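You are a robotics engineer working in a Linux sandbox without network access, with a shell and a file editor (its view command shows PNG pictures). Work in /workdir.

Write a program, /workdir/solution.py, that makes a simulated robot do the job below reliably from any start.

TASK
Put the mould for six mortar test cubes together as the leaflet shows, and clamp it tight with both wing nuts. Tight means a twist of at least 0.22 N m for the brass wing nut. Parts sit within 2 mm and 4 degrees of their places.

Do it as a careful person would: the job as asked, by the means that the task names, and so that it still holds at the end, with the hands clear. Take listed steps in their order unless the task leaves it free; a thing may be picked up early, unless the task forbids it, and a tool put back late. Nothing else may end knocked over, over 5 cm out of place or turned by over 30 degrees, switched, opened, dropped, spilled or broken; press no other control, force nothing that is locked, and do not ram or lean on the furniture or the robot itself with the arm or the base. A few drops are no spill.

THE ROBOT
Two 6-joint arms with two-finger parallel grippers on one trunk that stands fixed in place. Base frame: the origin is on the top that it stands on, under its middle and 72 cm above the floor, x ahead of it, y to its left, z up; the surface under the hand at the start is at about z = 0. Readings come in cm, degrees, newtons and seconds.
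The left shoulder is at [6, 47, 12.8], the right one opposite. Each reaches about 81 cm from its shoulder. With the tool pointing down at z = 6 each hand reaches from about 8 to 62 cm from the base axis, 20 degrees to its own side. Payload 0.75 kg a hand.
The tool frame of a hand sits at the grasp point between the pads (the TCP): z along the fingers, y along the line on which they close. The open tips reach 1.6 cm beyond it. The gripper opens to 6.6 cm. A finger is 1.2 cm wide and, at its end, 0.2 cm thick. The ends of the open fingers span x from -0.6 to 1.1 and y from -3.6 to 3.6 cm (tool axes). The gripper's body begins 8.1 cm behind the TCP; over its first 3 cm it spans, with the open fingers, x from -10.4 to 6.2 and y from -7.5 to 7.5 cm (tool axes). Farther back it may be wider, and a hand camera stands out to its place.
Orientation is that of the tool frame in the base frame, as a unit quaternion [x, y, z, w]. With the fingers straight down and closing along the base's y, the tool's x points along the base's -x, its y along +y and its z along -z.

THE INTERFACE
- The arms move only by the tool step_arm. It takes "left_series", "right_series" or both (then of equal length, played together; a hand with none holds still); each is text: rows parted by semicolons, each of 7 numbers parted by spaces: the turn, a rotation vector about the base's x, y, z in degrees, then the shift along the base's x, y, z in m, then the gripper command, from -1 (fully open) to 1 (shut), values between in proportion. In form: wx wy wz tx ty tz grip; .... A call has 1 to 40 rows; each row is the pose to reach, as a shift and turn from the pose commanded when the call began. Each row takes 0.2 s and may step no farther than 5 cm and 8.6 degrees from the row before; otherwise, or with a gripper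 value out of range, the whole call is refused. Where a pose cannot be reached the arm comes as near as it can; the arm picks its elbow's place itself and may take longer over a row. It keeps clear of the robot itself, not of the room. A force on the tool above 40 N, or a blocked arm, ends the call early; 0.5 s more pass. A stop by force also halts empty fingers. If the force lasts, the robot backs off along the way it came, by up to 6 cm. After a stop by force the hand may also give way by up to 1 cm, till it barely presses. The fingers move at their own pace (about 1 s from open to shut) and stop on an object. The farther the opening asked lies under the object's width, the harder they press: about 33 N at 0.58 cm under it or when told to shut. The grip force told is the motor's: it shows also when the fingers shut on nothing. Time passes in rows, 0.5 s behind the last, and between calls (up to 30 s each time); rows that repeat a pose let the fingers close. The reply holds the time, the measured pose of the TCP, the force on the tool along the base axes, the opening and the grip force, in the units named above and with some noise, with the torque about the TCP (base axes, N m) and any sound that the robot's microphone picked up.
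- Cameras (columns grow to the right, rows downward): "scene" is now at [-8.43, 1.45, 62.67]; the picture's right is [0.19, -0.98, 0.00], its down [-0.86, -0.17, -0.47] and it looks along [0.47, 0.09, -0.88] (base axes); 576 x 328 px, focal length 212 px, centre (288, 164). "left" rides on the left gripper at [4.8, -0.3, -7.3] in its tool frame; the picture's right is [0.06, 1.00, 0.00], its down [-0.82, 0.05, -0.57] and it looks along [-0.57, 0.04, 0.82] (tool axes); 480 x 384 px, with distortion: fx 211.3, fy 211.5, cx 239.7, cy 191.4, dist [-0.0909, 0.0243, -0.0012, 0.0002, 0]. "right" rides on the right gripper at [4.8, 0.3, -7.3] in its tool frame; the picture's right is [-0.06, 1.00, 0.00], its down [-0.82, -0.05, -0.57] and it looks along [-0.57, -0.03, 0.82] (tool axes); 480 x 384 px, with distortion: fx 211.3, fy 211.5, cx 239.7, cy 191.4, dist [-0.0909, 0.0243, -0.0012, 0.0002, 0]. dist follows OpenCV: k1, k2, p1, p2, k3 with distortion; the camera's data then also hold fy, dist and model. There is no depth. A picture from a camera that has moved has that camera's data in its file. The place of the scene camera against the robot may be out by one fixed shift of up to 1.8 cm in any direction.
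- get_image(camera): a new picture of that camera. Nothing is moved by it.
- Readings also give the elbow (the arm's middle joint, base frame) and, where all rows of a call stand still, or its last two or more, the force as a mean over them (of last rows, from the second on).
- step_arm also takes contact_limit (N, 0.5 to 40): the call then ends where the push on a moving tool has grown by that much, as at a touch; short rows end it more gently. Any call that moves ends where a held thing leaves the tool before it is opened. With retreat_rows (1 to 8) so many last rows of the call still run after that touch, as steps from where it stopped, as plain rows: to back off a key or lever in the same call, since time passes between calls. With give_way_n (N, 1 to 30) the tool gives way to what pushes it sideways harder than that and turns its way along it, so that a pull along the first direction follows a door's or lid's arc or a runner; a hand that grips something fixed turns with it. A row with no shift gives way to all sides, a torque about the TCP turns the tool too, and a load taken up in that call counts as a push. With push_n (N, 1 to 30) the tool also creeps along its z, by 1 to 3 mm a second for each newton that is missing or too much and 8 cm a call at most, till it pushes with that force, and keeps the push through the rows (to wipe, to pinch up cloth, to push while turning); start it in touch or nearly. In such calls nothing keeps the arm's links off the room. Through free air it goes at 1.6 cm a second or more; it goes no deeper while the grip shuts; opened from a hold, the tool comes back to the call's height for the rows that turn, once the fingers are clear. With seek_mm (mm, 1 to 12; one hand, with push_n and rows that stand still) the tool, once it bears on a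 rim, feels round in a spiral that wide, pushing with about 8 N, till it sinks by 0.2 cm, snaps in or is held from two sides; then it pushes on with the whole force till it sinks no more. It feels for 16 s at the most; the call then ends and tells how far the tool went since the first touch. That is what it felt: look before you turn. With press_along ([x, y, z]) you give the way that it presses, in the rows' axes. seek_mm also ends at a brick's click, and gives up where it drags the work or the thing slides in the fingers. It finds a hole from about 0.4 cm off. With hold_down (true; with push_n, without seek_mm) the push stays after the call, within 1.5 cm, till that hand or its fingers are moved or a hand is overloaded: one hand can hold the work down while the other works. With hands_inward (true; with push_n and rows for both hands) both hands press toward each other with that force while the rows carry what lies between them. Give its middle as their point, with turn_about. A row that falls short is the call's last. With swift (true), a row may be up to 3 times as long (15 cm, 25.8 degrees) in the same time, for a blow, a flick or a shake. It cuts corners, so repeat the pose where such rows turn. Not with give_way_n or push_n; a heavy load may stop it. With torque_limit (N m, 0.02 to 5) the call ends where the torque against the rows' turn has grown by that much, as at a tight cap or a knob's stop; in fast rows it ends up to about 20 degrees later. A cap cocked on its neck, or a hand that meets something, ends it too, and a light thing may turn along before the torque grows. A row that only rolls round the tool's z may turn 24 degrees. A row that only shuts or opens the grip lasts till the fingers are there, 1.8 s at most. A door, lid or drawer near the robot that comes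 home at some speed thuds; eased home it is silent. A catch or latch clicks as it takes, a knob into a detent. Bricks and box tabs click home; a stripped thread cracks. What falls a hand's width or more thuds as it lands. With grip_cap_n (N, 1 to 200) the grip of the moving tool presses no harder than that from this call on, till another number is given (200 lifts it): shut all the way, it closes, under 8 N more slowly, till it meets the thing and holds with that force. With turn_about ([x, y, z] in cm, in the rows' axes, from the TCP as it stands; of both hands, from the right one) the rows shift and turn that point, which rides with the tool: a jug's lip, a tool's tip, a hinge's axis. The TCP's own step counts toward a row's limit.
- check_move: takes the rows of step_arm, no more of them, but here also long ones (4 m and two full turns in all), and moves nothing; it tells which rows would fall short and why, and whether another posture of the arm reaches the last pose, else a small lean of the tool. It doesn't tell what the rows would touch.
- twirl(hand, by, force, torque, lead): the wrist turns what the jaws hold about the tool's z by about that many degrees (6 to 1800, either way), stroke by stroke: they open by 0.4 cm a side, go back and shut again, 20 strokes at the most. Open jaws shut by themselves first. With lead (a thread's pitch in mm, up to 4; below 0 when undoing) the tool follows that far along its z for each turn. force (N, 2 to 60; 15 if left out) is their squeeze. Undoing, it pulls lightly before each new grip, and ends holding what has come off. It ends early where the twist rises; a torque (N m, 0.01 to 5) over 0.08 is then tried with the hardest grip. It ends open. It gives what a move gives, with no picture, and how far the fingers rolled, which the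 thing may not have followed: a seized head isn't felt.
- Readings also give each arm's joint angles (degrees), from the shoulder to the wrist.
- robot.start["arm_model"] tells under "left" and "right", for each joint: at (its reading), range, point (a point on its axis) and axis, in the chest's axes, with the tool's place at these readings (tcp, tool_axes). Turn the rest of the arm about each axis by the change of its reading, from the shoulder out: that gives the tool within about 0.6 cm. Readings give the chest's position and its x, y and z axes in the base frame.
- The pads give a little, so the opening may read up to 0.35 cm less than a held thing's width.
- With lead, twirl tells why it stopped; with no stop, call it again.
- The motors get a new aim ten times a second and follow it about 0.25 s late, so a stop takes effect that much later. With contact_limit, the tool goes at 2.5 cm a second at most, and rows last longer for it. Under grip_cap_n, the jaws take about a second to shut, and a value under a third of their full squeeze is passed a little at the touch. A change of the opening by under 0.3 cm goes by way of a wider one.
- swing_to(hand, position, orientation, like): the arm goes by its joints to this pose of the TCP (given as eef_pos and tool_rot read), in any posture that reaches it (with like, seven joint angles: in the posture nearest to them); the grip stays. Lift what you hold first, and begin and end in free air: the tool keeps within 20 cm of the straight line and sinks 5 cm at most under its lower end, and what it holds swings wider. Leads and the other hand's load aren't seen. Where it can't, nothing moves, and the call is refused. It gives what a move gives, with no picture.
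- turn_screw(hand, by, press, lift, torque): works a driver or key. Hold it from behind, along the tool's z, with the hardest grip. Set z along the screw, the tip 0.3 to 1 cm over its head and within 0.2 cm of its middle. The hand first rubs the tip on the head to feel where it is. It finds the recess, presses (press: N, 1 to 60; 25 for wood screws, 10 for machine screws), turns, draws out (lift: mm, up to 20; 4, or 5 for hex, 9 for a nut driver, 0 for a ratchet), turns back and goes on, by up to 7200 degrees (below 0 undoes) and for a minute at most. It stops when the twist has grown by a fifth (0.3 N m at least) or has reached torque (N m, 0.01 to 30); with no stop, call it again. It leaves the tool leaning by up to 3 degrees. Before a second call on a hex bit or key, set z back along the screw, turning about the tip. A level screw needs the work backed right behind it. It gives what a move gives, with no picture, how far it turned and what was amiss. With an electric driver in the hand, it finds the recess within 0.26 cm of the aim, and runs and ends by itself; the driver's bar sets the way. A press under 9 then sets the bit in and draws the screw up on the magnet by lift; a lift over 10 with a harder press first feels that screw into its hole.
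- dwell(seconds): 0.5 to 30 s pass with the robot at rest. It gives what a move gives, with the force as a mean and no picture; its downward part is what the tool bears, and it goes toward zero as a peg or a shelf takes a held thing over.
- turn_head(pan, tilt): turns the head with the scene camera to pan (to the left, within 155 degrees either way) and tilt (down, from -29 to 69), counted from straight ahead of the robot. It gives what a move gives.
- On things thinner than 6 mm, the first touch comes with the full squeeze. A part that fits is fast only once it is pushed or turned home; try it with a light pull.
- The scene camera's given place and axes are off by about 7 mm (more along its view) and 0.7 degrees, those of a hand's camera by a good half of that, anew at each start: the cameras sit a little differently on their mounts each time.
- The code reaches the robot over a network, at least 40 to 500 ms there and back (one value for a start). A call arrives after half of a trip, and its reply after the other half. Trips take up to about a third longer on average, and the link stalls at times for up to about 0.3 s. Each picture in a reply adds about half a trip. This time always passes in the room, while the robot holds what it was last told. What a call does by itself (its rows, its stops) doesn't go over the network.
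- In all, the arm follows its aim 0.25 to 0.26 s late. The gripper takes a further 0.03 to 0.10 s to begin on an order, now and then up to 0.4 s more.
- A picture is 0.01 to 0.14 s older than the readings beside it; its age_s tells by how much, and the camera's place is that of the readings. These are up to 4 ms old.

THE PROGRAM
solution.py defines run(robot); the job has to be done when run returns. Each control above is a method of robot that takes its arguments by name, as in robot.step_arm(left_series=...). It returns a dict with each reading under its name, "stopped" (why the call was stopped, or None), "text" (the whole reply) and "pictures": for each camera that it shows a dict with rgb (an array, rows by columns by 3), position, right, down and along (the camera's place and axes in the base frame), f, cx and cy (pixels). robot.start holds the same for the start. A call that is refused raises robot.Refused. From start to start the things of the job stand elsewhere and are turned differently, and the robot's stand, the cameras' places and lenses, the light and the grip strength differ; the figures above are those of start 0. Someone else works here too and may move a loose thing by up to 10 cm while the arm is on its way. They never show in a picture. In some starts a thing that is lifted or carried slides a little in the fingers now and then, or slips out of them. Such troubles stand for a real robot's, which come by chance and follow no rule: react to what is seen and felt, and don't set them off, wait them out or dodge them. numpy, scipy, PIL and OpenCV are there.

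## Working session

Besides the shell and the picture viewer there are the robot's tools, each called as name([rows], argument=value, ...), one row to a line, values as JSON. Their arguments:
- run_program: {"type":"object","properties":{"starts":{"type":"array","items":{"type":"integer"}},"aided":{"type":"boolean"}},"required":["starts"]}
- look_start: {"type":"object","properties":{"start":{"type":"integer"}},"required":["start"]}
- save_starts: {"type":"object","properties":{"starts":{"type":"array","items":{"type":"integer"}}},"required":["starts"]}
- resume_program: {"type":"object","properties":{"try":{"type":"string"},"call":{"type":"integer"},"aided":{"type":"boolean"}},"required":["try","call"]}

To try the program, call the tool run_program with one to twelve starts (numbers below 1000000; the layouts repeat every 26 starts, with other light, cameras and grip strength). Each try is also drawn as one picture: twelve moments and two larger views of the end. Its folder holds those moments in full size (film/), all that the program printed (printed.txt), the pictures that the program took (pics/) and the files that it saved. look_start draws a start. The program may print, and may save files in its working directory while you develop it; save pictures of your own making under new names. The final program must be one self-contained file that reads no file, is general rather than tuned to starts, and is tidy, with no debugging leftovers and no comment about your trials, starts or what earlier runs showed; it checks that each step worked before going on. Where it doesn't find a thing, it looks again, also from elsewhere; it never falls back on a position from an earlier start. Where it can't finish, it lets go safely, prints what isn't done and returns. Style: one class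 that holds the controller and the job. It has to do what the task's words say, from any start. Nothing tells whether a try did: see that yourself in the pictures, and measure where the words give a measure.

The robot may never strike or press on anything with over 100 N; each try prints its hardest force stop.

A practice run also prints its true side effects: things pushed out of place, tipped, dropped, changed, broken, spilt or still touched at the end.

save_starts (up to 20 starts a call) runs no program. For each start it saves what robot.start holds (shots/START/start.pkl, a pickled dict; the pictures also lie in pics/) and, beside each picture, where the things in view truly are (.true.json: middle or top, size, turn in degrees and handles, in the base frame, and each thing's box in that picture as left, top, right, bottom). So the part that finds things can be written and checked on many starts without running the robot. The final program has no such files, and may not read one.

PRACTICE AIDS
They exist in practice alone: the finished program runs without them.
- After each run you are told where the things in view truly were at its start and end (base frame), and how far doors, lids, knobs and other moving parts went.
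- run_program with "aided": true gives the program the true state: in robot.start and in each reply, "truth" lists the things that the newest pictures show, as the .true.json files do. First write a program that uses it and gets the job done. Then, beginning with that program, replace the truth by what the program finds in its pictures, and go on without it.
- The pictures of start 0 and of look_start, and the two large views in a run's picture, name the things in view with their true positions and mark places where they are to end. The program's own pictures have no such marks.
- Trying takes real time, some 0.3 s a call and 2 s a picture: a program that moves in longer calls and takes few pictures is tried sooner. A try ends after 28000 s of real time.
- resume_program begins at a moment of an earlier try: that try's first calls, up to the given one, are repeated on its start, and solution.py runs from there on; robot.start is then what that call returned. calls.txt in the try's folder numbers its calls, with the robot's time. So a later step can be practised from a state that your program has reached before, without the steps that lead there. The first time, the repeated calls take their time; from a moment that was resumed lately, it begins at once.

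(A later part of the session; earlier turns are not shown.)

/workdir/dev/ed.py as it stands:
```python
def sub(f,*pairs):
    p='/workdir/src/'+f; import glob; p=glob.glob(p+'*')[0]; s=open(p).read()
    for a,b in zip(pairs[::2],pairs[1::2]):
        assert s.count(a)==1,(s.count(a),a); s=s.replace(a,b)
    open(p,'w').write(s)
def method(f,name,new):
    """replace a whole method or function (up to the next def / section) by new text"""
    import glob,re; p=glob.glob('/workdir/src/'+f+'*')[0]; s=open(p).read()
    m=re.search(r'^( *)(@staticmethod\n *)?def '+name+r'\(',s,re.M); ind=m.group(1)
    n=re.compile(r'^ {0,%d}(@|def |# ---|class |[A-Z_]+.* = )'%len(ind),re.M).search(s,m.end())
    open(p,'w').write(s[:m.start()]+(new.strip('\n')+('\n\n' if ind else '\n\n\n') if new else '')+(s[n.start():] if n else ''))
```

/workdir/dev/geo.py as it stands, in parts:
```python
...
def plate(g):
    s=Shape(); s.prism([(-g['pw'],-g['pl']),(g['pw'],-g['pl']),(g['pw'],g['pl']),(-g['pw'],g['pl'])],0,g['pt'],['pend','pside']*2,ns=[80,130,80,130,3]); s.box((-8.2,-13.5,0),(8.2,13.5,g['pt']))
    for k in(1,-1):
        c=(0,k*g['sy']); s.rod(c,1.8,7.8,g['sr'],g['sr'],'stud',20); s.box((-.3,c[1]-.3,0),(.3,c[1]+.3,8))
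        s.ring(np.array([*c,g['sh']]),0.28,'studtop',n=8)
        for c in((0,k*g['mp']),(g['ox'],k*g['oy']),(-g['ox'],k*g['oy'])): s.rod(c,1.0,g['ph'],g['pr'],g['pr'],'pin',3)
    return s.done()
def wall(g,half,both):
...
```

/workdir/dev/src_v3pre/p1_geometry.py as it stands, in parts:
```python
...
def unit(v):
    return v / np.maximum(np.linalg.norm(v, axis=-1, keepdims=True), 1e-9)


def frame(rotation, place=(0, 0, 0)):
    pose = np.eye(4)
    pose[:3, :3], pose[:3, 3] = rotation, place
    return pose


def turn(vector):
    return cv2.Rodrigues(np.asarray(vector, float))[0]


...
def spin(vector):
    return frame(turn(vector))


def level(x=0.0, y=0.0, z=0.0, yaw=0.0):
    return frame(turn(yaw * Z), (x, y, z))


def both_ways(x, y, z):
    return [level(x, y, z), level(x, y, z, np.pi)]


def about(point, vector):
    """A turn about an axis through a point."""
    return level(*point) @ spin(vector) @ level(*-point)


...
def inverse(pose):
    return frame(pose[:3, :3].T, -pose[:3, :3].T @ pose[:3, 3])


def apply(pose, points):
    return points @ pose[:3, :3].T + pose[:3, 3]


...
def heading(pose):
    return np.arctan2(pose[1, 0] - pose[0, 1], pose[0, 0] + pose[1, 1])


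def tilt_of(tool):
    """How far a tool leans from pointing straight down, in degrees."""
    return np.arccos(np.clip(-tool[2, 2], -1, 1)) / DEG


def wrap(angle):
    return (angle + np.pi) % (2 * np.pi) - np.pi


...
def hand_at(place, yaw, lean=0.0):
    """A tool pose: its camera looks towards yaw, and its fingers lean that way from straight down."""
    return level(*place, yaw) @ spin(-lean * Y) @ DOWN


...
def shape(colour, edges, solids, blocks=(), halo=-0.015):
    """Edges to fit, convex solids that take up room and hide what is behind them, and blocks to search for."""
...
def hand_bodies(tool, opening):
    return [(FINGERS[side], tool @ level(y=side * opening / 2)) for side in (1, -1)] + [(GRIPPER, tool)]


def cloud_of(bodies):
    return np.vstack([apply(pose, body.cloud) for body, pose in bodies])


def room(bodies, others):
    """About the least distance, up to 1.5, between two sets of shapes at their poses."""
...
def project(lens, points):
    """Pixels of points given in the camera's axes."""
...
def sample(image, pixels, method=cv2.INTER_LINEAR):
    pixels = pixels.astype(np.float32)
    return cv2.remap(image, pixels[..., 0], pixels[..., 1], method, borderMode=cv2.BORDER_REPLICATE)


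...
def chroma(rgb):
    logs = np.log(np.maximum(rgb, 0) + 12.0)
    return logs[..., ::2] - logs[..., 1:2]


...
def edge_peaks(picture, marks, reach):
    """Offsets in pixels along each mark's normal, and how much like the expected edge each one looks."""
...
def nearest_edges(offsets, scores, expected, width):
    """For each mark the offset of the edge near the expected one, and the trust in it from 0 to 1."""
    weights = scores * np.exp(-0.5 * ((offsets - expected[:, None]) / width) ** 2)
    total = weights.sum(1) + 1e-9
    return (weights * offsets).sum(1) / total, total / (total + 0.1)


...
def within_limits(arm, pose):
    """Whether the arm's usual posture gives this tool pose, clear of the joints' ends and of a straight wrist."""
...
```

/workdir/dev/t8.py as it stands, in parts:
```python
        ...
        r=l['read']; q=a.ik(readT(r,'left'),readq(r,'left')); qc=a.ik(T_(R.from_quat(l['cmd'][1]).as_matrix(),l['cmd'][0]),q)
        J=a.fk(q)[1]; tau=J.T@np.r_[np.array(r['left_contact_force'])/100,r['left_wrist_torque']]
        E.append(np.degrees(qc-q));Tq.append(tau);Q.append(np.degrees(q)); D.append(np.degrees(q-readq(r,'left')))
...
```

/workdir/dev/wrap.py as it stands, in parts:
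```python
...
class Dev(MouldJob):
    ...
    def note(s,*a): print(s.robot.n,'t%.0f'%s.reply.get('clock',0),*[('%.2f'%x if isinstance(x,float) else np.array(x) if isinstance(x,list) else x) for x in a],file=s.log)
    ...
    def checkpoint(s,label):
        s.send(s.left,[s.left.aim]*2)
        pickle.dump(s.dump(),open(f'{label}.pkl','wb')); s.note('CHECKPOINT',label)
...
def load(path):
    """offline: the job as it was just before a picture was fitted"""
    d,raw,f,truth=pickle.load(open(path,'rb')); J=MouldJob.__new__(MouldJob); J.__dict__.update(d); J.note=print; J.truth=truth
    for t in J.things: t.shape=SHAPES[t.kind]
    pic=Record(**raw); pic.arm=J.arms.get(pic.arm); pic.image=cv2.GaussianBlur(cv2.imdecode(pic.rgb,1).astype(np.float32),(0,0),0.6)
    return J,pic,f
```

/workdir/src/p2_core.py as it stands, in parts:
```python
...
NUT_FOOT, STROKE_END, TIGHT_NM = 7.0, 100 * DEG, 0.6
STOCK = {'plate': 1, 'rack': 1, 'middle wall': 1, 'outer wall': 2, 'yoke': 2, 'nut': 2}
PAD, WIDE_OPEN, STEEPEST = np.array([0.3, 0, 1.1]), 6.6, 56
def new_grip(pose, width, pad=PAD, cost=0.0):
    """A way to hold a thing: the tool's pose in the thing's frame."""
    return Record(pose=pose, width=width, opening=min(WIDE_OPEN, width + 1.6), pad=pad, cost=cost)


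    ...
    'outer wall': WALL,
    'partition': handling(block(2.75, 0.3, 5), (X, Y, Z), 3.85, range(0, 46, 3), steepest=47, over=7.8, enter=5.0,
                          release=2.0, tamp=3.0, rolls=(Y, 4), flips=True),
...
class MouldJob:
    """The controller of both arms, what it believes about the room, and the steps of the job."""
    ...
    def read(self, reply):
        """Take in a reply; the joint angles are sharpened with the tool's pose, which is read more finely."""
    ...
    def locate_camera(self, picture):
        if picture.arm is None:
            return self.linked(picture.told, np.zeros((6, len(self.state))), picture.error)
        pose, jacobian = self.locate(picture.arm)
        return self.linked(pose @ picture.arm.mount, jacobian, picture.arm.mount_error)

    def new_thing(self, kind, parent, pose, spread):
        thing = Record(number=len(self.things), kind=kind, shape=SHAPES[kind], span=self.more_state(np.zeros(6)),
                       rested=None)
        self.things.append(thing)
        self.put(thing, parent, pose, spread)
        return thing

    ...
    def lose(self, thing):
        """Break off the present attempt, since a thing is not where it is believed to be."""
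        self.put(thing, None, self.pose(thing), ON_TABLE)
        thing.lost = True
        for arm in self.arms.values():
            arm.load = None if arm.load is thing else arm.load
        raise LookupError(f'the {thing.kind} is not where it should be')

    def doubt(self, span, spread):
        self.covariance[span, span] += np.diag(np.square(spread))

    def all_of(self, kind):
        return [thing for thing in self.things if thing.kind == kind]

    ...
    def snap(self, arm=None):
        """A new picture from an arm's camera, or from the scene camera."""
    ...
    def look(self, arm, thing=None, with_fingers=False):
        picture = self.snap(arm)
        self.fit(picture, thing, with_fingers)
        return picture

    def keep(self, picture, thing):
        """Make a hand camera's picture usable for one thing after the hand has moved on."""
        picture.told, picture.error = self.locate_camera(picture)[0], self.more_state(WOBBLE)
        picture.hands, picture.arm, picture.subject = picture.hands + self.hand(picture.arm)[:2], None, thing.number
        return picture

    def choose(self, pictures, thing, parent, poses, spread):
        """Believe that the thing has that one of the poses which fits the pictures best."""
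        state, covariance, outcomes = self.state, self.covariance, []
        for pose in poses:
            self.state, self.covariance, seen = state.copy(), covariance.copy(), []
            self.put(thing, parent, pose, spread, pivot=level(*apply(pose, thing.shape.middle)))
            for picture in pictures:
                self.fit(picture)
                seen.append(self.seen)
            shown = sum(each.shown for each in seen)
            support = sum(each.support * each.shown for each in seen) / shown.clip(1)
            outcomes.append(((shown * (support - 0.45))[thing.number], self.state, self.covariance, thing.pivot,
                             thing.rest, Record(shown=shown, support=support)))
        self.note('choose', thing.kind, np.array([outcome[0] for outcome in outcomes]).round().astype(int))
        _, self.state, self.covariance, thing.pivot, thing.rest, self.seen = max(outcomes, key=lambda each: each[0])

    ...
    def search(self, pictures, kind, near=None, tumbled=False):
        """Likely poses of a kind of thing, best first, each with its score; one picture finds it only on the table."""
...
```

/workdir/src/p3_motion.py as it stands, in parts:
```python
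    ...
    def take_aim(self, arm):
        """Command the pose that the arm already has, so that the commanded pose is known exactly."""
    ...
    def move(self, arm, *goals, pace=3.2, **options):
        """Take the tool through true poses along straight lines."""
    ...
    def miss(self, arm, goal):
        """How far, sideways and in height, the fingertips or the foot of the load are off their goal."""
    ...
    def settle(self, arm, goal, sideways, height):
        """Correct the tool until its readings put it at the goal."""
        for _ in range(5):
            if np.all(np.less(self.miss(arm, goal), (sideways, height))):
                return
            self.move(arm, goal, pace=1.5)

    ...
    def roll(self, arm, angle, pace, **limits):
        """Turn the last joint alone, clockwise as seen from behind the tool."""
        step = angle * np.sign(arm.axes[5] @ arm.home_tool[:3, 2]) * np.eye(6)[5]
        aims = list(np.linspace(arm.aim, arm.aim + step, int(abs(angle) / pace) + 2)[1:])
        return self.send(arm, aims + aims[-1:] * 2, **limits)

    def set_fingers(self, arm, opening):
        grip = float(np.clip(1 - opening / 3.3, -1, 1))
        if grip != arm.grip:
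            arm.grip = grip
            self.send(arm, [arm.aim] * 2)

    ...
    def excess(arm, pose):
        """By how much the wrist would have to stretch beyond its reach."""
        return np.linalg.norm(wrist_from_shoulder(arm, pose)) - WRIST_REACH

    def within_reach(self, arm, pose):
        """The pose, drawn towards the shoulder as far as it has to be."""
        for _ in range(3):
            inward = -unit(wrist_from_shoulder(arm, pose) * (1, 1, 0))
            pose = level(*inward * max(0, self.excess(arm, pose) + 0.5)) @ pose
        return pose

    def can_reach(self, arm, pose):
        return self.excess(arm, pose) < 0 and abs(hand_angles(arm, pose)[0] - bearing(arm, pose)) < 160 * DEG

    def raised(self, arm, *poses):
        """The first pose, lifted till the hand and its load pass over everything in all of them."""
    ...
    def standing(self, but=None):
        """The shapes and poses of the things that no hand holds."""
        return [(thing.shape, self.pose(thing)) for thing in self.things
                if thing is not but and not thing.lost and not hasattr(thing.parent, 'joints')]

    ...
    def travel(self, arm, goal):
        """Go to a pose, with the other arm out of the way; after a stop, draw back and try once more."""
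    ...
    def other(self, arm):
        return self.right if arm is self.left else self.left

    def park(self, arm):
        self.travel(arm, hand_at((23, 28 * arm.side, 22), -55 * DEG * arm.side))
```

```bash
cd /workdir; cat > src/p4_job.py <<'E'
    # ------------------------------------------------------------------------ finding things

    def overviews(self):
        """Pictures from the head, with both hands lifted out of its way; each further one from elsewhere."""
        pan, tilt = self.robot.start['head pan, tilt']
        for swing, x, y in ((0, 25, 22), (-25, 14, 30), (20, 36, 32)):
            for arm in self.arms.values():
                self.travel(arm, hand_at((x, y * arm.side, 34), -20 * DEG * arm.side))
            self.read(self.robot.turn_head(pan=pan + swing, tilt=tilt))
            yield self.snap()

    def survey(self):
        """Find every part on the table."""
        for picture in self.overviews():
            for kind, count in STOCK.items():
                poses = [pose for score, pose in self.search([picture], kind) if score > 0.5]
                for pose in poses[:count - len(self.all_of(kind))]:
                    pose = level(*pose[:3, 3], wrap(2 * heading(pose)) / 2)
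                    thing = self.new_thing(kind, None, pose, ON_TABLE * (2, 2, 1, 1, 1, 5 if kind == 'nut' else 1))
                    for x, y in RACK_PLACES if kind == 'rack' else ():
                        self.new_thing('partition', thing, level(x, y, RACK_FLOOR), IN_RACK)
            if self.things:
                self.fit(picture)
            missing = [kind for kind, count in STOCK.items() if len(self.all_of(kind)) < count]
            if not missing:
                self.plate, = self.all_of('plate')
                return
        raise RuntimeError('not found: ' + ', '.join(missing))

    def find_plate(self):
        """Look for the mould's base anew."""
        last = self.pose(self.plate)
        for picture in self.overviews():
            self.plate.lost = True
            poses = [level(*pose[:3, 3], heading(last) + wrap(2 * (heading(pose) - heading(last))) / 2)
                     for _, pose in self.search([picture], 'plate', near=last[:3, 3])[:3]]
            self.choose([picture], self.plate, None, poses + [last], ON_TABLE)
            if self.met(self.plate):
                self.doubt(self.plate.span, ON_TABLE / 4)
                return
        raise RuntimeError('the base cannot be found')

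    def calibrate(self, arm):
        """Learn the arm's joint offsets and its camera's mount from several views of the plate."""
        views, good = ((-3, 9, 17, -40, 5), (-4, 5, 14, 10, 0), (0, 4, 13, -90, 5), (2, 14, 13, -100, 28)), 0
        for number, (x, y, z, yaw, lean) in enumerate(3 * views):
            if number in (2, 6) and good < number / 2:
                self.find_plate()
            place = self.pose(self.plate)[:3, 3] + (x, y * arm.side, z)
            self.travel(arm, self.within_reach(arm, hand_at(place, yaw * arm.side * DEG, lean * DEG)))
            self.look(arm, self.plate, with_fingers=good < 3)
            good += self.met(self.plate)
            if good == len(views):
                return
        raise RuntimeError(f'the {arm.name} camera does not see the base')

    def look_round(self, thing, centre):
        """Three pictures of a place, from different sides."""
        arm, pictures = min(self.arms.values(), key=lambda each: np.linalg.norm(centre - each.shoulder)), []
        ahead = np.arctan2(*(centre - arm.shoulder)[1::-1])
        for swing, lean in ((50, 15), (0, -15), (-50, 15)):
            pose = hand_at(centre, ahead + swing * DEG, lean * DEG) @ level(2.4, 0, -12.4)
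            self.travel(arm, self.within_reach(arm, self.raised(arm, pose)))
            self.set_fingers(arm, WIDE_OPEN)
            pictures.append(self.keep(self.look(arm), thing))
        return pictures

    @staticmethod
    def look_alikes(thing, pose, foot):
        """Poses with the same outline; of two that cannot be told apart, the one that stood on the given foot."""
        how, middle = HANDLING[thing.kind], thing.shape.middle
        axis, count = how.rolls
        for rolled in [pose @ about(middle, axis * 2 * np.pi * k / count) for k in range(count)]:
            twins = [rolled, rolled @ about(middle, np.pi * X)][:1 + how.flips]
            yield min(twins, key=lambda twin: np.linalg.norm(twin[:2, 3] - foot[:2]) - 10 * twin[2, 2])

    def find(self, thing, likely):
        """Look for a part that has been moved or has fallen; it may lie in any way, or have a likely pose."""
        kind, last, middle = thing.kind, self.pose(thing), thing.shape.middle
        visited, under = [], apply(last, middle) * (1, 1, 0) + 2 * Z
        for picture in self.overviews():
            self.fit(picture)
            leads = [(score, apply(pose, middle)) for score, pose in self.search([picture], kind, tumbled=True)[:6]]
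            leads = sorted(leads + [(0.55, under)], key=lambda lead: np.linalg.norm(lead[1] - under) / 50 - lead[0])
            self.note('leads', [np.r_[score, centre] for score, centre in leads])
            for _, centre in leads[:3]:
                if any(np.linalg.norm(centre - place) < 5 for place in visited):
                    continue
                visited.append(centre)
                pictures = self.look_round(thing, centre)
                found = self.search(pictures, kind, near=centre, tumbled=True)[:4]
                self.note('found', [np.r_[score, apply(pose, middle)] for score, pose in found])
                poses = [pose for score, rough in found if score > 0.6 * found[0][0]
                         for pose in self.look_alikes(thing, rough, last[:3, 3])]
                levers = np.sqrt((thing.shape.half ** 2).sum() - thing.shape.half ** 2)
                self.choose(pictures, thing, None, poses + likely, np.r_[0.3, 0.3, 0.3, 0.25 / levers])
                self.note('chosen', self.met(thing), self.seen.support[thing.number], self.pose(thing)[:3].ravel())
                if self.met(thing):
                    return
                thing.lost = True
        raise RuntimeError(f'the {kind} cannot be found')

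    def expect(self, pictures, thing, poses, spread):
        """See that a thing has the first of some poses on the plate, or else one of the others."""
        for choice in (poses[:1], poses):
            self.choose(pictures, thing, self.plate, choice, spread)
            if self.met(thing):
                return
        self.lose(thing)

    def faces_away(self, wall, picture):
        """Turns the belief about an outer wall round, and says so, if its grooves show on the other side."""
        merits, rests = [], (wall.rest @ level(yaw=np.pi), wall.rest)
        for wall.rest in rests:
            marks = self.marks(picture)
            y = apply(inverse(self.pose(wall)), marks.point)[:, 1]
            near = (marks.owner == wall.number) & (np.abs(y[:, None] - GROOVES).min(1) < 0.36)
            trust = nearest_edges(*edge_peaks(picture, marks, 3), np.zeros(len(y)), 0.6)[1]
            merits.append((trust[near] - 0.6).sum())
        self.note('grooves', merits)
        if merits[0] > merits[1] + 3:
            wall.rest = rests[0]
        return wall.rest is rests[0]

    # ------------------------------------------------------------------------ planning

    @staticmethod
    def grips_off_the_ground(thing, pose, grips):
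        """The grips, each moved up a little where the fingertips would reach under what the thing rests on."""
        floor = max(0, apply(pose, thing.shape.corners)[:, 2].min())
        for grip in grips:
            fingers = hand_bodies(pose @ grip.pose, grip.opening)[:2]
            lift = floor + 0.06 - min(apply(place, body.corners)[:, 2].min() for body, place in fingers)
            moved = level(*pose[2, :3] * lift * (0 < lift < 0.55)) @ grip.pose
            yield new_grip(moved, grip.width, grip.pad, grip.cost)

    def holds(self, thing, poses, grips, margin, seating=False):
        """The ways in which an arm can reach a thing at one of the poses, each with a cost for how awkward it is."""
        how, holds = HANDLING[thing.kind], []
        rise, steepest = (how.enter + 1.5, how.steepest) if seating else (2.5, STEEPEST)
        for grip, pose in product(grips, poses):
            tool = level(z=rise) @ pose @ grip.pose
            for arm in self.arms.values() if tilt_of(tool) < steepest else ():
                if self.can_reach(arm, tool):
                    backwards = abs(wrap(heading(tool @ DOWN) + arm.side * 60 * DEG)) > 110 * DEG
                    cost = grip.cost + tilt_of(tool) + 5 * max(-3, self.excess(arm, tool)) + (50 + 30 * seating) * backwards
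                    holds.append(Record(thing=thing, arm=arm, grip=grip, pose=pose, seating=seating, margin=margin,
                                        cost=cost, free=None))
        return holds

    def is_free(self, hold):
        """Whether the open hand has room in a hold, and the joints allow it."""
        if hold.free is None:
            pose = level(z=(HANDLING[hold.thing.kind].enter - 1.2) * hold.seating) @ hold.pose
            hand = hand_bodies(pose @ hold.grip.pose, hold.grip.opening)
            others = self.standing(but=hold.thing) + [(hold.thing.shape, pose), (TRUNK, SAME)]
            hold.free = (cloud_of(hand)[:, 2].min() > 0.02 and room(hand, others) > hold.margin
                         and within_limits(hold.arm, pose @ hold.grip.pose))
        return hold.free

    def free_routes(self, routes):
        """Those lists of holds in which each is free, the easiest first."""
        routes = sorted(routes, key=lambda route: sum(hold.cost for hold in route))
        return (route for route in routes if all(self.is_free(hold) for hold in route))

    def by_one_hand(self, starts, ends):
        routes = [[start, end] for start in starts for end in ends if start.grip is end.grip and start.arm is end.arm]
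        return next(self.free_routes(routes), None)

    def free_spots(self, thing, rotation):
        """Poses on bare table between the arms in which a thing rests turned so, the more central ones first."""
        picture = self.look(None)
        camera, spots = inverse(self.locate_camera(picture)[0]), []
        bare = (np.abs(chroma(picture.image) - picture.table).max(-1) < 0.12) | (picture.image.max(-1) < 90)
        half = np.abs(rotation) @ thing.shape.half
        rest = frame(rotation, half * Z - rotation @ thing.shape.middle)
        area = np.stack(np.meshgrid(*(np.linspace(-size, size, 11) for size in half[:2] + 2.5), 0.5), -1).reshape(-1, 3)
        others = [(body, inverse(pose)) for body, pose in self.standing(but=thing)]
        places = sorted(product(range(12, 46, 2), range(-16, 17, 2)), key=lambda at: abs(at[1]) + 0.3 * abs(at[0] - 18))
        for (x, y), yaw in product(places, range(0, 360, 45)):
            points = apply(level(x, y, 0, yaw * DEG), area)
            if (sample(bare.astype(np.float32), project(picture.lens, apply(camera, points))[None]).mean() > 0.9
                    and np.hypot(*points[:, :2].T).min() > 7
                    and not any((np.abs(apply(local, points) - body.middle) < body.half + 0.5).all(1).any()
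                                for body, local in others)):
                spots.append(level(x, y, 0, yaw * DEG) @ rest)
        return spots

    def by_table(self, thing, starts, seat_holds):
        """A route to a spot where the thing stands upright and can be taken on to a seat with a usual grip."""
        how, routes = HANDLING[thing.kind], []
        rests = [spin(tilt * DEG * X) for tilt in how.tilts]
        rests = [level(z=-apply(rest, thing.shape.corners)[:, 2].min()) @ rest for rest in rests]
        starts = [start for start in starts
                  if min(tilt_of(rest @ start.grip.pose) for rest in rests) < STEEPEST and self.is_free(start)]
        for spot in self.free_spots(thing, np.eye(3))[:300] if starts and thing.kind != 'partition' else ():
            onward = self.by_one_hand(self.holds(thing, [spot], how.usual, 0.2), seat_holds)
            for rest in rests if onward else ():
                route = self.by_one_hand(starts, self.holds(thing, [spot @ rest], [start.grip for start in starts], 0.2))
                if route:
                    route[1].spot, route[1].cost = spot, route[1].cost + 200 * (1 - rest[2, 2])
                    routes.append(route + onward)
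            if len(routes) >= 24:
                break
        return next((route[:2] for route in self.free_routes(routes)), None)

    def meeting(self, giving, taking, margin):
        """A pose of the thing in the air at which both holds can be had at once, with the hands in a V."""
        first, second = giving.grip, taking.grip
        for openings in ((first.width, second.opening), (first.opening, second.width)):
            if room(hand_bodies(first.pose, openings[0]), hand_bodies(second.pose, openings[1])) < margin:
                return None
        up = -unit(first.pose[:3, 2] + second.pose[:3, 2])
        left = unit(second.pose[:3, 2] - first.pose[:3, 2]) * giving.arm.side
        centred = frame(np.array([np.cross(left, up), left, up])) @ level(*-giving.thing.shape.middle)
        for pitch, yaw in product((-15, 0, -30), (0, 20, -20)):
            pose = level(27, 0, 24, yaw * DEG) @ spin(pitch * DEG * Y) @ centred
            tools = [(hold.arm, pose @ hold.grip.pose @ level(z=-back)) for hold in (giving, taking) for back in (0, 16)]
            if all(self.can_reach(*each) and within_limits(*each) for each in tools):
                return pose
        return None

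    def by_two_hands(self, starts, ends):
        """A route on which one hand passes the thing to the other."""
        easiest = {}
        for end, in self.free_routes([end] for end in ends):
            easiest.setdefault((end.arm.name, id(end.grip)), end)
        routes = [[start, end] for start in starts for end in easiest.values()
                  if start.arm is not end.arm and -0.45 < start.grip.pose[:3, 2] @ end.grip.pose[:3, 2] < 0.35]
        return next((route for route in islice(self.free_routes(routes), 4000)
                     if self.meeting(*route, 0.4) is not None), None)

    def aside(self, thing, starts):
        """A route to a free spot, where the thing lies on the side that is nearest to its present underside."""
        rotations = CUBE_TURNS[np.abs(CUBE_TURNS[:, 2]) @ thing.shape.half < 3]
        rotation = rotations[np.argmax(rotations[:, 2] @ self.pose(thing)[2, :3])]
        starts = [start for start in starts if self.is_free(start)]
        for spot in self.free_spots(thing, rotation)[:200] if starts else ():
            route = self.by_one_hand(starts, self.holds(thing, [spot], [start.grip for start in starts], 0.2))
            if route and np.linalg.norm(gap(spot, self.pose(thing))) > 3:
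                route[1].spot = spot
                return route
        return None

    def route(self, thing, seats):
        """Two holds: how to take a thing, and how to have it at a seat or else at a better place on the table."""
        how, pose = HANDLING[thing.kind], self.pose(thing)
        goals = [self.pose(self.plate) @ seat for seat in seats]
        seat_holds, every = self.holds(thing, goals, how.usual, 0.2, seating=True), how.usual + how.other
        for grips, margin in ((how.usual, 0.2), (every, 0.2), (every, -0.05)):
            moved = list(self.grips_off_the_ground(thing, pose, grips))
            starts, ends = self.holds(thing, [pose], moved, margin), self.holds(thing, goals, moved, 0.2, seating=True)
            route = self.by_one_hand(starts, ends) or self.by_table(thing, starts, seat_holds)
            if route or grips is every and (route := self.by_two_hands(starts, ends)):
                return route
        route = self.aside(thing, starts)
        if not route:
            raise RuntimeError(f'no hand can bring the {thing.kind} to its place')
        return route

    # ------------------------------------------------------------------------ handling things

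    def grasp(self, hold, back):
        """Close in on a thing under the hand camera's eye, last from the offset back, and shut the fingers on it."""
        arm, thing, grip = hold.arm, hold.thing, hold.grip

        def goal(part):
            return level(*part * back) @ self.pose(thing) @ grip.pose

        self.set_fingers(arm, grip.opening)
        self.move(arm, goal(1), pace=1.5)
        self.look(arm, thing)
        if not self.met(thing):
            return False
        self.settle(arm, goal(1), 0.2, 0.4)
        self.move(arm, goal(0.05), pace=0.8)
        self.look(arm)
        self.settle(arm, goal(0), 0.1, 0.12)
        held = inverse(self.pose(arm)) @ self.pose(thing)
        self.set_fingers(arm, 0)
        self.note('grip', thing.kind, arm.opening, gap(held, inverse(grip.pose)) / np.repeat([1, DEG], 3))
        if abs(arm.opening - grip.width + 0.15) > 0.4:
            self.set_fingers(arm, grip.opening)
            return False
        squared = about(grip.pad, np.cross((held @ grip.pose)[:3, 1], Y)) @ held
        self.put(thing, arm, level(y=-(squared @ grip.pose)[1, 3]) @ squared, IN_HAND, pivot=level(*grip.pad))
        arm.load, arm.hold = thing, hold
        self.look(arm)
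        return True

    def take(self, hold):
        """Pick a thing up and lift it a little."""
        arm, thing, tool = hold.arm, hold.thing, hold.pose @ hold.grip.pose
        up = unit(Z - tool[:3, 1] * tool[2, 1])
        tips = cloud_of(hand_bodies(tool, hold.grip.opening)[:2])[:, 2].min()
        clear = apply(hold.pose, thing.shape.corners)[:, 2].max() + 0.8 - tips
        self.travel(arm, self.within_reach(arm, level(*(clear + 3) * up) @ tool))
        self.set_fingers(arm, WIDE_OPEN)
        self.doubt(thing.span, np.array([1, 1, 0, 0, 0, 1 / thing.shape.half.max()]) * 0.3 * (thing.parent is None))
        picture = self.look(arm, thing)
        if self.seen.support[thing.number] < 0.4:
            self.lose(thing)
        if thing.kind == 'outer wall' and self.faces_away(thing, picture):
            raise LookupError('the wall faces the other way')
        thing.rested = self.pose(thing)
        if not self.grasp(hold, clear * up):
            self.lose(thing)
        self.move(arm, level(z=2.2) @ self.pose(arm), pace=0.8)
        self.doubt(arm.wobble, WOBBLE)
        self.check_load(arm)

    def check_load(self, arm):
        """Look how the load sits in the fingers now; tells whether it was seen."""
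        for spread in (IN_HAND, SLID):
            self.doubt(arm.load.span, spread)
            self.look(arm, arm.load)
            if self.met(arm.load):
                break
        return self.met(arm.load)

    def tool_for(self, arm, pose):
        """Where the tool must be for its load to have this pose."""
        return pose @ inverse(self.pose(arm.load)) @ self.pose(arm)

    def let_go(self, arm, parent, pose, spread):
        thing, arm.load = arm.load, None
        self.set_fingers(arm, arm.hold.grip.opening)
        self.put(thing, parent, pose, spread)
        self.doubt(arm.wobble, WOBBLE)
        self.move(arm, self.within_reach(arm, level(z=3.5) @ self.pose(arm)), pace=1.0)

    def set_down(self, hold):
        """Put the load on the table."""
        arm = hold.arm
        self.travel(arm, self.within_reach(arm, self.tool_for(arm, level(z=3) @ hold.pose)))
        self.check_load(arm)
        self.settle(arm, self.tool_for(arm, level(z=0.8) @ hold.pose), 0.3, 0.2)
        self.move(arm, self.tool_for(arm, level(z=-0.15) @ hold.pose), pace=0.3, pressing=True)
        self.let_go(arm, None, level(*(self.pose(arm.load) - hold.pose)[:2, 3]) @ hold.spot, ON_TABLE / 4)
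        self.look(arm)

    def as_held(self, arm):
        """The arm's hold on its load as it is now."""
        grip = arm.hold.grip
        grip = new_grip(inverse(self.pose(arm.load)) @ self.pose(arm), grip.width, grip.pad)
        return Record(thing=arm.load, arm=arm, grip=grip, cost=0, free=True)

    def put_aside(self, arm):
        """Set the load down at any free spot, and break off the present attempt."""
        thing, route = arm.load, self.aside(arm.load, [self.as_held(arm)])
        if not route:
            raise RuntimeError(f'there is no room to put the {thing.kind} down')
        self.set_down(route[1])
        raise LookupError(f'the {thing.kind} was put down again')

    def hand_over(self, giver, taking):
        """Hold the load up for the other hand, and let that take it."""
        thing, taker = giver.load, taking.arm
        meeting = self.meeting(self.as_held(giver), taking, 0.1)
        if meeting is None:
            self.put_aside(giver)
        self.park(taker)
        self.set_fingers(taker, WIDE_OPEN)
        self.travel(giver, self.tool_for(giver, meeting))
        self.check_load(giver)
        tool = self.pose(thing) @ taking.grip.pose
        self.move(taker, frame(tool[:3, :3], self.pose(taker)[:3, 3] + 12 * Z), tool @ level(z=-16), tool @ level(z=-7))
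        self.doubt(taker.wobble, 3 * WOBBLE)
        self.look(taker, thing)
        taken = self.met(thing) and self.grasp(taking, -3.5 * tool[:3, 2])
        leaving = giver if taken else taker
        leaving.load = None
        self.set_fingers(leaving, giver.hold.grip.opening if taken else taking.grip.opening)
        self.move(leaving, self.pose(leaving) @ level(z=-4), pace=0.8)
        self.move(leaving, self.pose(leaving) @ level(z=-12))
        self.park(leaving)
        if not taken:
            self.put_aside(giver)
        self.check_load(taker)

    def fetch(self, thing, seats):
        """Get a thing into a hand that can bring it to one of the seats; tells the hold that it will have there."""
        for _ in range(4):
            start, end = self.route(thing, seats)
            self.note('plan', thing.kind, start.arm.name, tilt_of(start.pose @ start.grip.pose), start.grip.width, start.grip.cost,
                      end.arm.name, tilt_of(end.pose @ end.grip.pose), end.grip.width, end.grip.cost, end.seating, end.pose[:3, 3])
            self.take(start)
            if end.arm is not start.arm:
                self.hand_over(start.arm, end)
            if end.seating:
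                return end
            self.set_down(end)
        raise RuntimeError(f'the {thing.kind} cannot be taken so that it reaches its place')

    # ------------------------------------------------------------------------ seating things

    def over(self, arm, seat, height):
        """Where the tool must be for its load to be at a height over a seat on the plate."""
        return self.tool_for(arm, self.pose(self.plate) @ level(z=height) @ seat)

    def offset(self, thing, seat):
        """Shift and turn of a thing from its seat, in the seat's axes."""
        return gap(inverse(self.pose(self.plate) @ seat) @ self.pose(thing), SAME)

    def height_over(self, thing, seat):
        """How far the highest corner of a thing's foot is above its seat."""
        foot = box(thing.shape.low, thing.shape.high * (1, 1, 0))
        return apply(inverse(self.pose(self.plate) @ seat) @ self.pose(thing), foot)[:, 2].max()

    def watch(self, hold, seat):
        """Post the free arm at its own end of the mould, with its camera on a seat."""
        arm = self.other(hold.arm)
        yaw = -arm.side * 78 * DEG
        place = np.array([seat[0, 3], seat[1, 3] + 6 * arm.side * ('wall' in hold.thing.kind), 13])
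        working = [part for rise in (0, 5) for part in hand_bodies(level(z=rise) @ seat @ hold.grip.pose, WIDE_OPEN)]
        for distance in (20, 26, 32):
            pose = hand_at(place - distance * turn(yaw * Z) @ X, yaw, 25 * DEG)
            if room(hand_bodies(pose, WIDE_OPEN), working) > 1.4:
                break
        self.travel(arm, self.pose(self.plate) @ pose)
        self.set_fingers(arm, WIDE_OPEN)
        self.look(arm)

    def bring(self, hold, seat):
        """Carry the load over its seat and have the other hand's camera look on."""
        arm = hold.arm
        for _ in range(3):
            self.travel(arm, self.within_reach(arm, self.over(arm, seat, HANDLING[arm.load.kind].over)))
            if not self.check_load(arm):
                self.put_aside(arm)
            self.watch(hold, seat)
            if self.met(self.plate):
                return
            self.find_plate()
        raise RuntimeError('the base is not where it seems to be')

    def approach(self, arm, seat, height):
        """Bring the load down to a height over its seat in short steps, so that no joint turns round at the end."""
        self.move(arm, self.over(arm, seat, height + 1.3), pace=1.5)
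        self.check_load(arm)
        self.look(self.other(arm))
        for rest in (0.7, 0.35, 0.1, 0, 0):
            self.move(arm, self.over(arm, seat, height + rest), pace=0.3)
            if rest < 0.2 and self.miss(arm, self.over(arm, seat, height))[0] < 0.1:
                break
        self.note('offset', self.offset(arm.load, seat) / np.repeat([1, DEG], 3))

    def lower(self, arm, seat, height):
        """Press the load down towards a height over its seat, and look where it has got to."""
        self.move(arm, self.over(arm, seat, height), pace=0.25, pressing=True)
        self.doubt(self.plate.span, ON_TABLE / 60)
        self.check_load(arm)
        self.note('lowered', height, self.offset(arm.load, seat) / np.repeat([1, DEG], 3))

    def trial_seats(self, arm, seat):
        """The seat, then places round it; a blocked hand slides away from its shoulder, so all lie a little short."""
        inward = unit((apply(inverse(self.pose(self.plate)), arm.shoulder) - seat[:3, 3]) * (1, 1, 0))
        for along, across in ((6, 0), (6, 0), (16, 0), (6, 10), (6, -10), (-5, 0), (18, 10), (18, -10), (0, 0), (25, 0)):
            yield level(*(along * inward + across * np.cross(Z, inward)) / 100) @ seat

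    def enter(self, arm, seat):
        """Get the load started in its seat."""
        thing, how = arm.load, HANDLING[arm.load.kind]
        for trial in self.trial_seats(arm, seat):
            self.approach(arm, trial, how.enter + 0.3)
            self.lower(arm, trial, how.enter - 0.9)
            if self.height_over(thing, seat) < how.enter - 0.3:
                return
            self.note('BLOCKED')
        self.put_aside(arm)

    def push_home(self, arm, seat):
        """Take the load as deep into its seat as the fingers may go, and let go of it."""
        how, others = HANDLING[arm.load.kind], self.standing()
        free = (height for height in np.arange(how.release, how.enter - 1.0, 0.1)
                if room(hand_bodies(self.over(arm, seat, height), arm.hold.grip.opening), others) > 0.2)
        self.lower(arm, seat, next(free, how.enter - 1.0))
        self.let_go(arm, self.plate, seat, SEATED)

    def see_home(self, hold, seat):
        """Look whether a thing is down in its seat; where it sticks, push it on with the fingertips."""
        arm, thing, how = hold.arm, hold.thing, HANDLING[hold.thing.kind]
        for _ in range(4):
            self.expect([self.snap(self.other(arm)), self.snap(arm)], thing,
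                        [level(z=height) @ seat for height in np.arange(0, how.enter, 0.35)], SEATED * (1, 1, 5, 1, 1, 1))
            self.note('seated?', thing.kind, self.offset(thing, seat) / np.repeat([1, DEG], 3))
            if self.offset(thing, seat)[2] < 0.1 + how.enter / 30:
                return
            down = self.pose(self.plate) @ level(z=thing.shape.high[2] - how.height + 0.5) @ seat @ hold.grip.pose
            self.settle(arm, level(z=how.enter) @ down, 0.2, 0.5)
            self.set_fingers(arm, how.tamp)
            self.move(arm, level(z=-0.5) @ down, pace=0.4, pressing=True)
            self.move(arm, level(z=3) @ down, pace=1.0)
            self.set_fingers(arm, hold.grip.opening)
        raise RuntimeError(f'the {thing.kind} does not go down into its seat')

    # ------------------------------------------------------------------------ the wing nuts

    def unhand_nut(self, hold, seat, held):
        """Open the fingers round a nut that is on its stud, and look how it stands."""
        arm = hold.arm
        local = inverse(self.pose(self.plate)) @ self.pose(arm) @ held
        arm.load = None
        self.set_fingers(arm, hold.grip.opening)
        self.expect([self.snap(arm)], hold.thing, [level(*seat[:2, 3], local[2, 3], heading(local) + slip * DEG)
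                                                   for slip in (0, 20, 40, 65, 90, -20, -40, -65)], ON_STUD)
        self.note('nut', self.offset(hold.thing, seat) / np.repeat([1, DEG], 3))

    def grip_nut(self, arm, nut, grip):
        """Turn the open hand back to the start of a stroke and shut it on the nut; tells the nut's pose in it."""
        start = self.rolled(arm) + heading(self.pose(arm) @ DOWN) - heading(self.pose(nut) @ grip @ DOWN)
        self.roll(arm, STROKE_END - np.pi + wrap(2 * (start - STROKE_END)) / 2 - self.rolled(arm), 20 * DEG)
        self.look(arm)
        goals = [self.pose(nut) @ half @ grip for half in both_ways(0, 0, 0)]
        self.settle(arm, max(goals, key=lambda goal: goal[:3, 0] @ self.pose(arm)[:3, 0]), 0.15, 0.3)
        held = inverse(self.pose(arm)) @ self.pose(nut)
        self.set_fingers(arm, 0)
        return held

    def tighten(self, hold, seat):
        """Hold the hub, so that the fingers' edges bear on the wings, and turn till the twist is enough."""
        arm, twists = hold.arm, [0.0, 0.0]
        held = self.grip_nut(arm, hold.thing, level(yaw=np.pi / 2) @ HANDLING['nut'].usual[0].pose @ level(x=-PAD[0]))
        while len(twists) < 28 and min(twists[-2:]) < TIGHT_NM:
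            if self.roll(arm, (4 if twists[-1] < TIGHT_NM else 0.5) * DEG, 4 * DEG):
                break
            twists.append(-np.dot(self.reply[arm.name + '_wrist_torque'], self.pose(arm)[:3, 2]))
        self.note('twists', twists, arm.opening)
        self.take_aim(arm)
        self.unhand_nut(hold, seat, level(yaw=-38 * DEG) @ held)
        return min(twists[-2:]) >= TIGHT_NM

    def screw_down(self, hold, seat):
        """Run a nut down its stud by the tips of its wings, half a turn at a time, and tighten it."""
        arm, nut = hold.arm, hold.thing
        self.unhand_nut(hold, seat, inverse(self.pose(arm)) @ self.pose(nut))
        for _ in range(24):
            held = self.grip_nut(arm, nut, HANDLING['nut'].usual[0].pose)
            stopped = self.roll(arm, STROKE_END - self.rolled(arm), 8 * DEG, torque_limit=0.15)
            self.unhand_nut(hold, seat, held)
            if stopped and self.offset(nut, seat)[2] < 0.17 and self.tighten(hold, seat):
                self.move(arm, self.within_reach(arm, level(z=4) @ self.pose(arm)), pace=1.0)
                return
        raise RuntimeError('the wing nut does not get tight')

    # ------------------------------------------------------------------------ the steps

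    def return_to(self, thing, seats):
        """If a thing is already started in one of the seats, put an open hand over it and tell its hold there."""
        how = HANDLING[thing.kind]
        for seat in seats:
            offset = self.offset(thing, seat)
            turned = np.linalg.norm(offset[3:5] if thing.kind == 'nut' else offset[3:])
            if np.hypot(*offset[:2]) < 0.4 and offset[2] < how.enter and turned < 6 * DEG:
                holds = self.holds(thing, [self.pose(self.plate) @ seat], how.usual, -0.05, seating=True)
                for hold, in self.free_routes([hold] for hold in holds):
                    self.travel(hold.arm, level(z=how.enter + 1.5) @ hold.pose @ hold.grip.pose)
                    self.set_fingers(hold.arm, hold.grip.opening)
                    self.watch(hold, seat)
                    return hold
        return None

    def mount(self, thing, seats):
        """Put a thing into one of the seats and tell which; an attempt begins anew where the thing goes astray."""
        for _ in range(8):
            with suppress(LookupError):
                if thing.lost:
                    rested = [] if thing.rested is None else [thing.rested]
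                    self.find(thing, rested + [self.pose(self.plate) @ seat for seat in seats])
                hold = self.return_to(thing, seats) or self.fetch(thing, seats)
                seat = min(seats, key=lambda each: np.abs(self.pose(self.plate) @ each - hold.pose).sum())
                if hold.arm.load:
                    self.bring(hold, seat)
                    self.enter(hold.arm, seat)
                if thing.kind == 'nut':
                    self.screw_down(hold, seat)
                    return seat
                if hold.arm.load:
                    self.push_home(hold.arm, seat)
                self.see_home(hold, seat)
                return seat
        raise RuntimeError(f'the {thing.kind} goes astray again and again')

    def mount_all(self, things, seats):
        for thing in things:
            used = self.mount(thing, seats)
            seats = [seat for seat in seats if np.abs(seat - used)[:3, 3].max() > 1]

    def prepare(self):
        for arm in self.arms.values():
            self.take_aim(arm)
        self.survey()
        self.calibrate(self.right)
        self.park(self.right)
        self.calibrate(self.left)
        self.checkpoint('ready')

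    def fit_walls(self):
        self.mount_all(self.all_of('middle wall'), both_ways(0, 0, PLATE_TOP))
        self.mount_all(self.all_of('outer wall'), [level(-WALL_X, 0, PLATE_TOP), level(WALL_X, 0, PLATE_TOP, np.pi)])
        self.checkpoint('walls')

    def fit_partitions(self):
        """The rack's near row fills the mould's far row, and the other way round, so that each is within reach."""
        partitions = sorted(self.all_of('partition'), key=lambda thing: self.pose(thing)[0, 3])
        for x, row in ((WALL_X / 2, partitions[:4]), (-WALL_X / 2, partitions[4:])):
            self.mount_all(sorted(row, key=lambda thing: self.pose(thing)[1, 3]),
                           [seat for y in GROOVES for seat in both_ways(x, y, PLATE_TOP)])
        self.checkpoint('partitions')

    def fit_yokes(self):
        self.mount_all(self.all_of('yoke'), both_ways(0, -STUD_Y, YOKE_FOOT) + both_ways(0, STUD_Y, YOKE_FOOT))
        self.checkpoint('yokes')

    def fit_nuts(self):
        self.mount_all(self.all_of('nut'), both_ways(0, -STUD_Y, NUT_FOOT) + both_ways(0, STUD_Y, NUT_FOOT))

    def withdraw(self):
        """Put down whatever is still held, open the hands and take them clear of the mould."""
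        troubles = LookupError, RuntimeError, self.robot.Refused
        for arm in self.arms.values():
            with suppress(*troubles):
                if arm.load:
                    self.put_aside(arm)
            with suppress(*troubles):
                if not arm.load:
                    self.set_fingers(arm, max(arm.opening, WIDE_OPEN * (arm.grip == 1)))
                    self.park(arm)

    def run(self):
        steps = [('finding the parts', self.prepare), ('the walls', self.fit_walls),
                 ('the partitions', self.fit_partitions), ('the yokes', self.fit_yokes), ('the wing nuts', self.fit_nuts)]
        try:
            while steps:
                steps[0][1]()
                steps.pop(0)
            print('The mould is put together and both wing nuts are tight.')
        except (RuntimeError, self.robot.Refused) as trouble:
            print(f'Stopped, as {trouble}. Not done: {", ".join(name for name, _ in steps)}.')
        self.withdraw()


def run(robot):
    MouldJob(robot).run()
E
cat > /tmp/e2.py <<'E'
from ed import *
sub('p2',"self.put(thing, parent, pose, spread, pivot=level(*apply(pose, thing.shape.middle)))","self.put(thing, parent, pose, spread, pivot=pose @ level(*thing.shape.middle))")
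E
PYTHONPATH=dev python3 /tmp/e2.py; python3 --version
```

```text
Python 3.13.15
```

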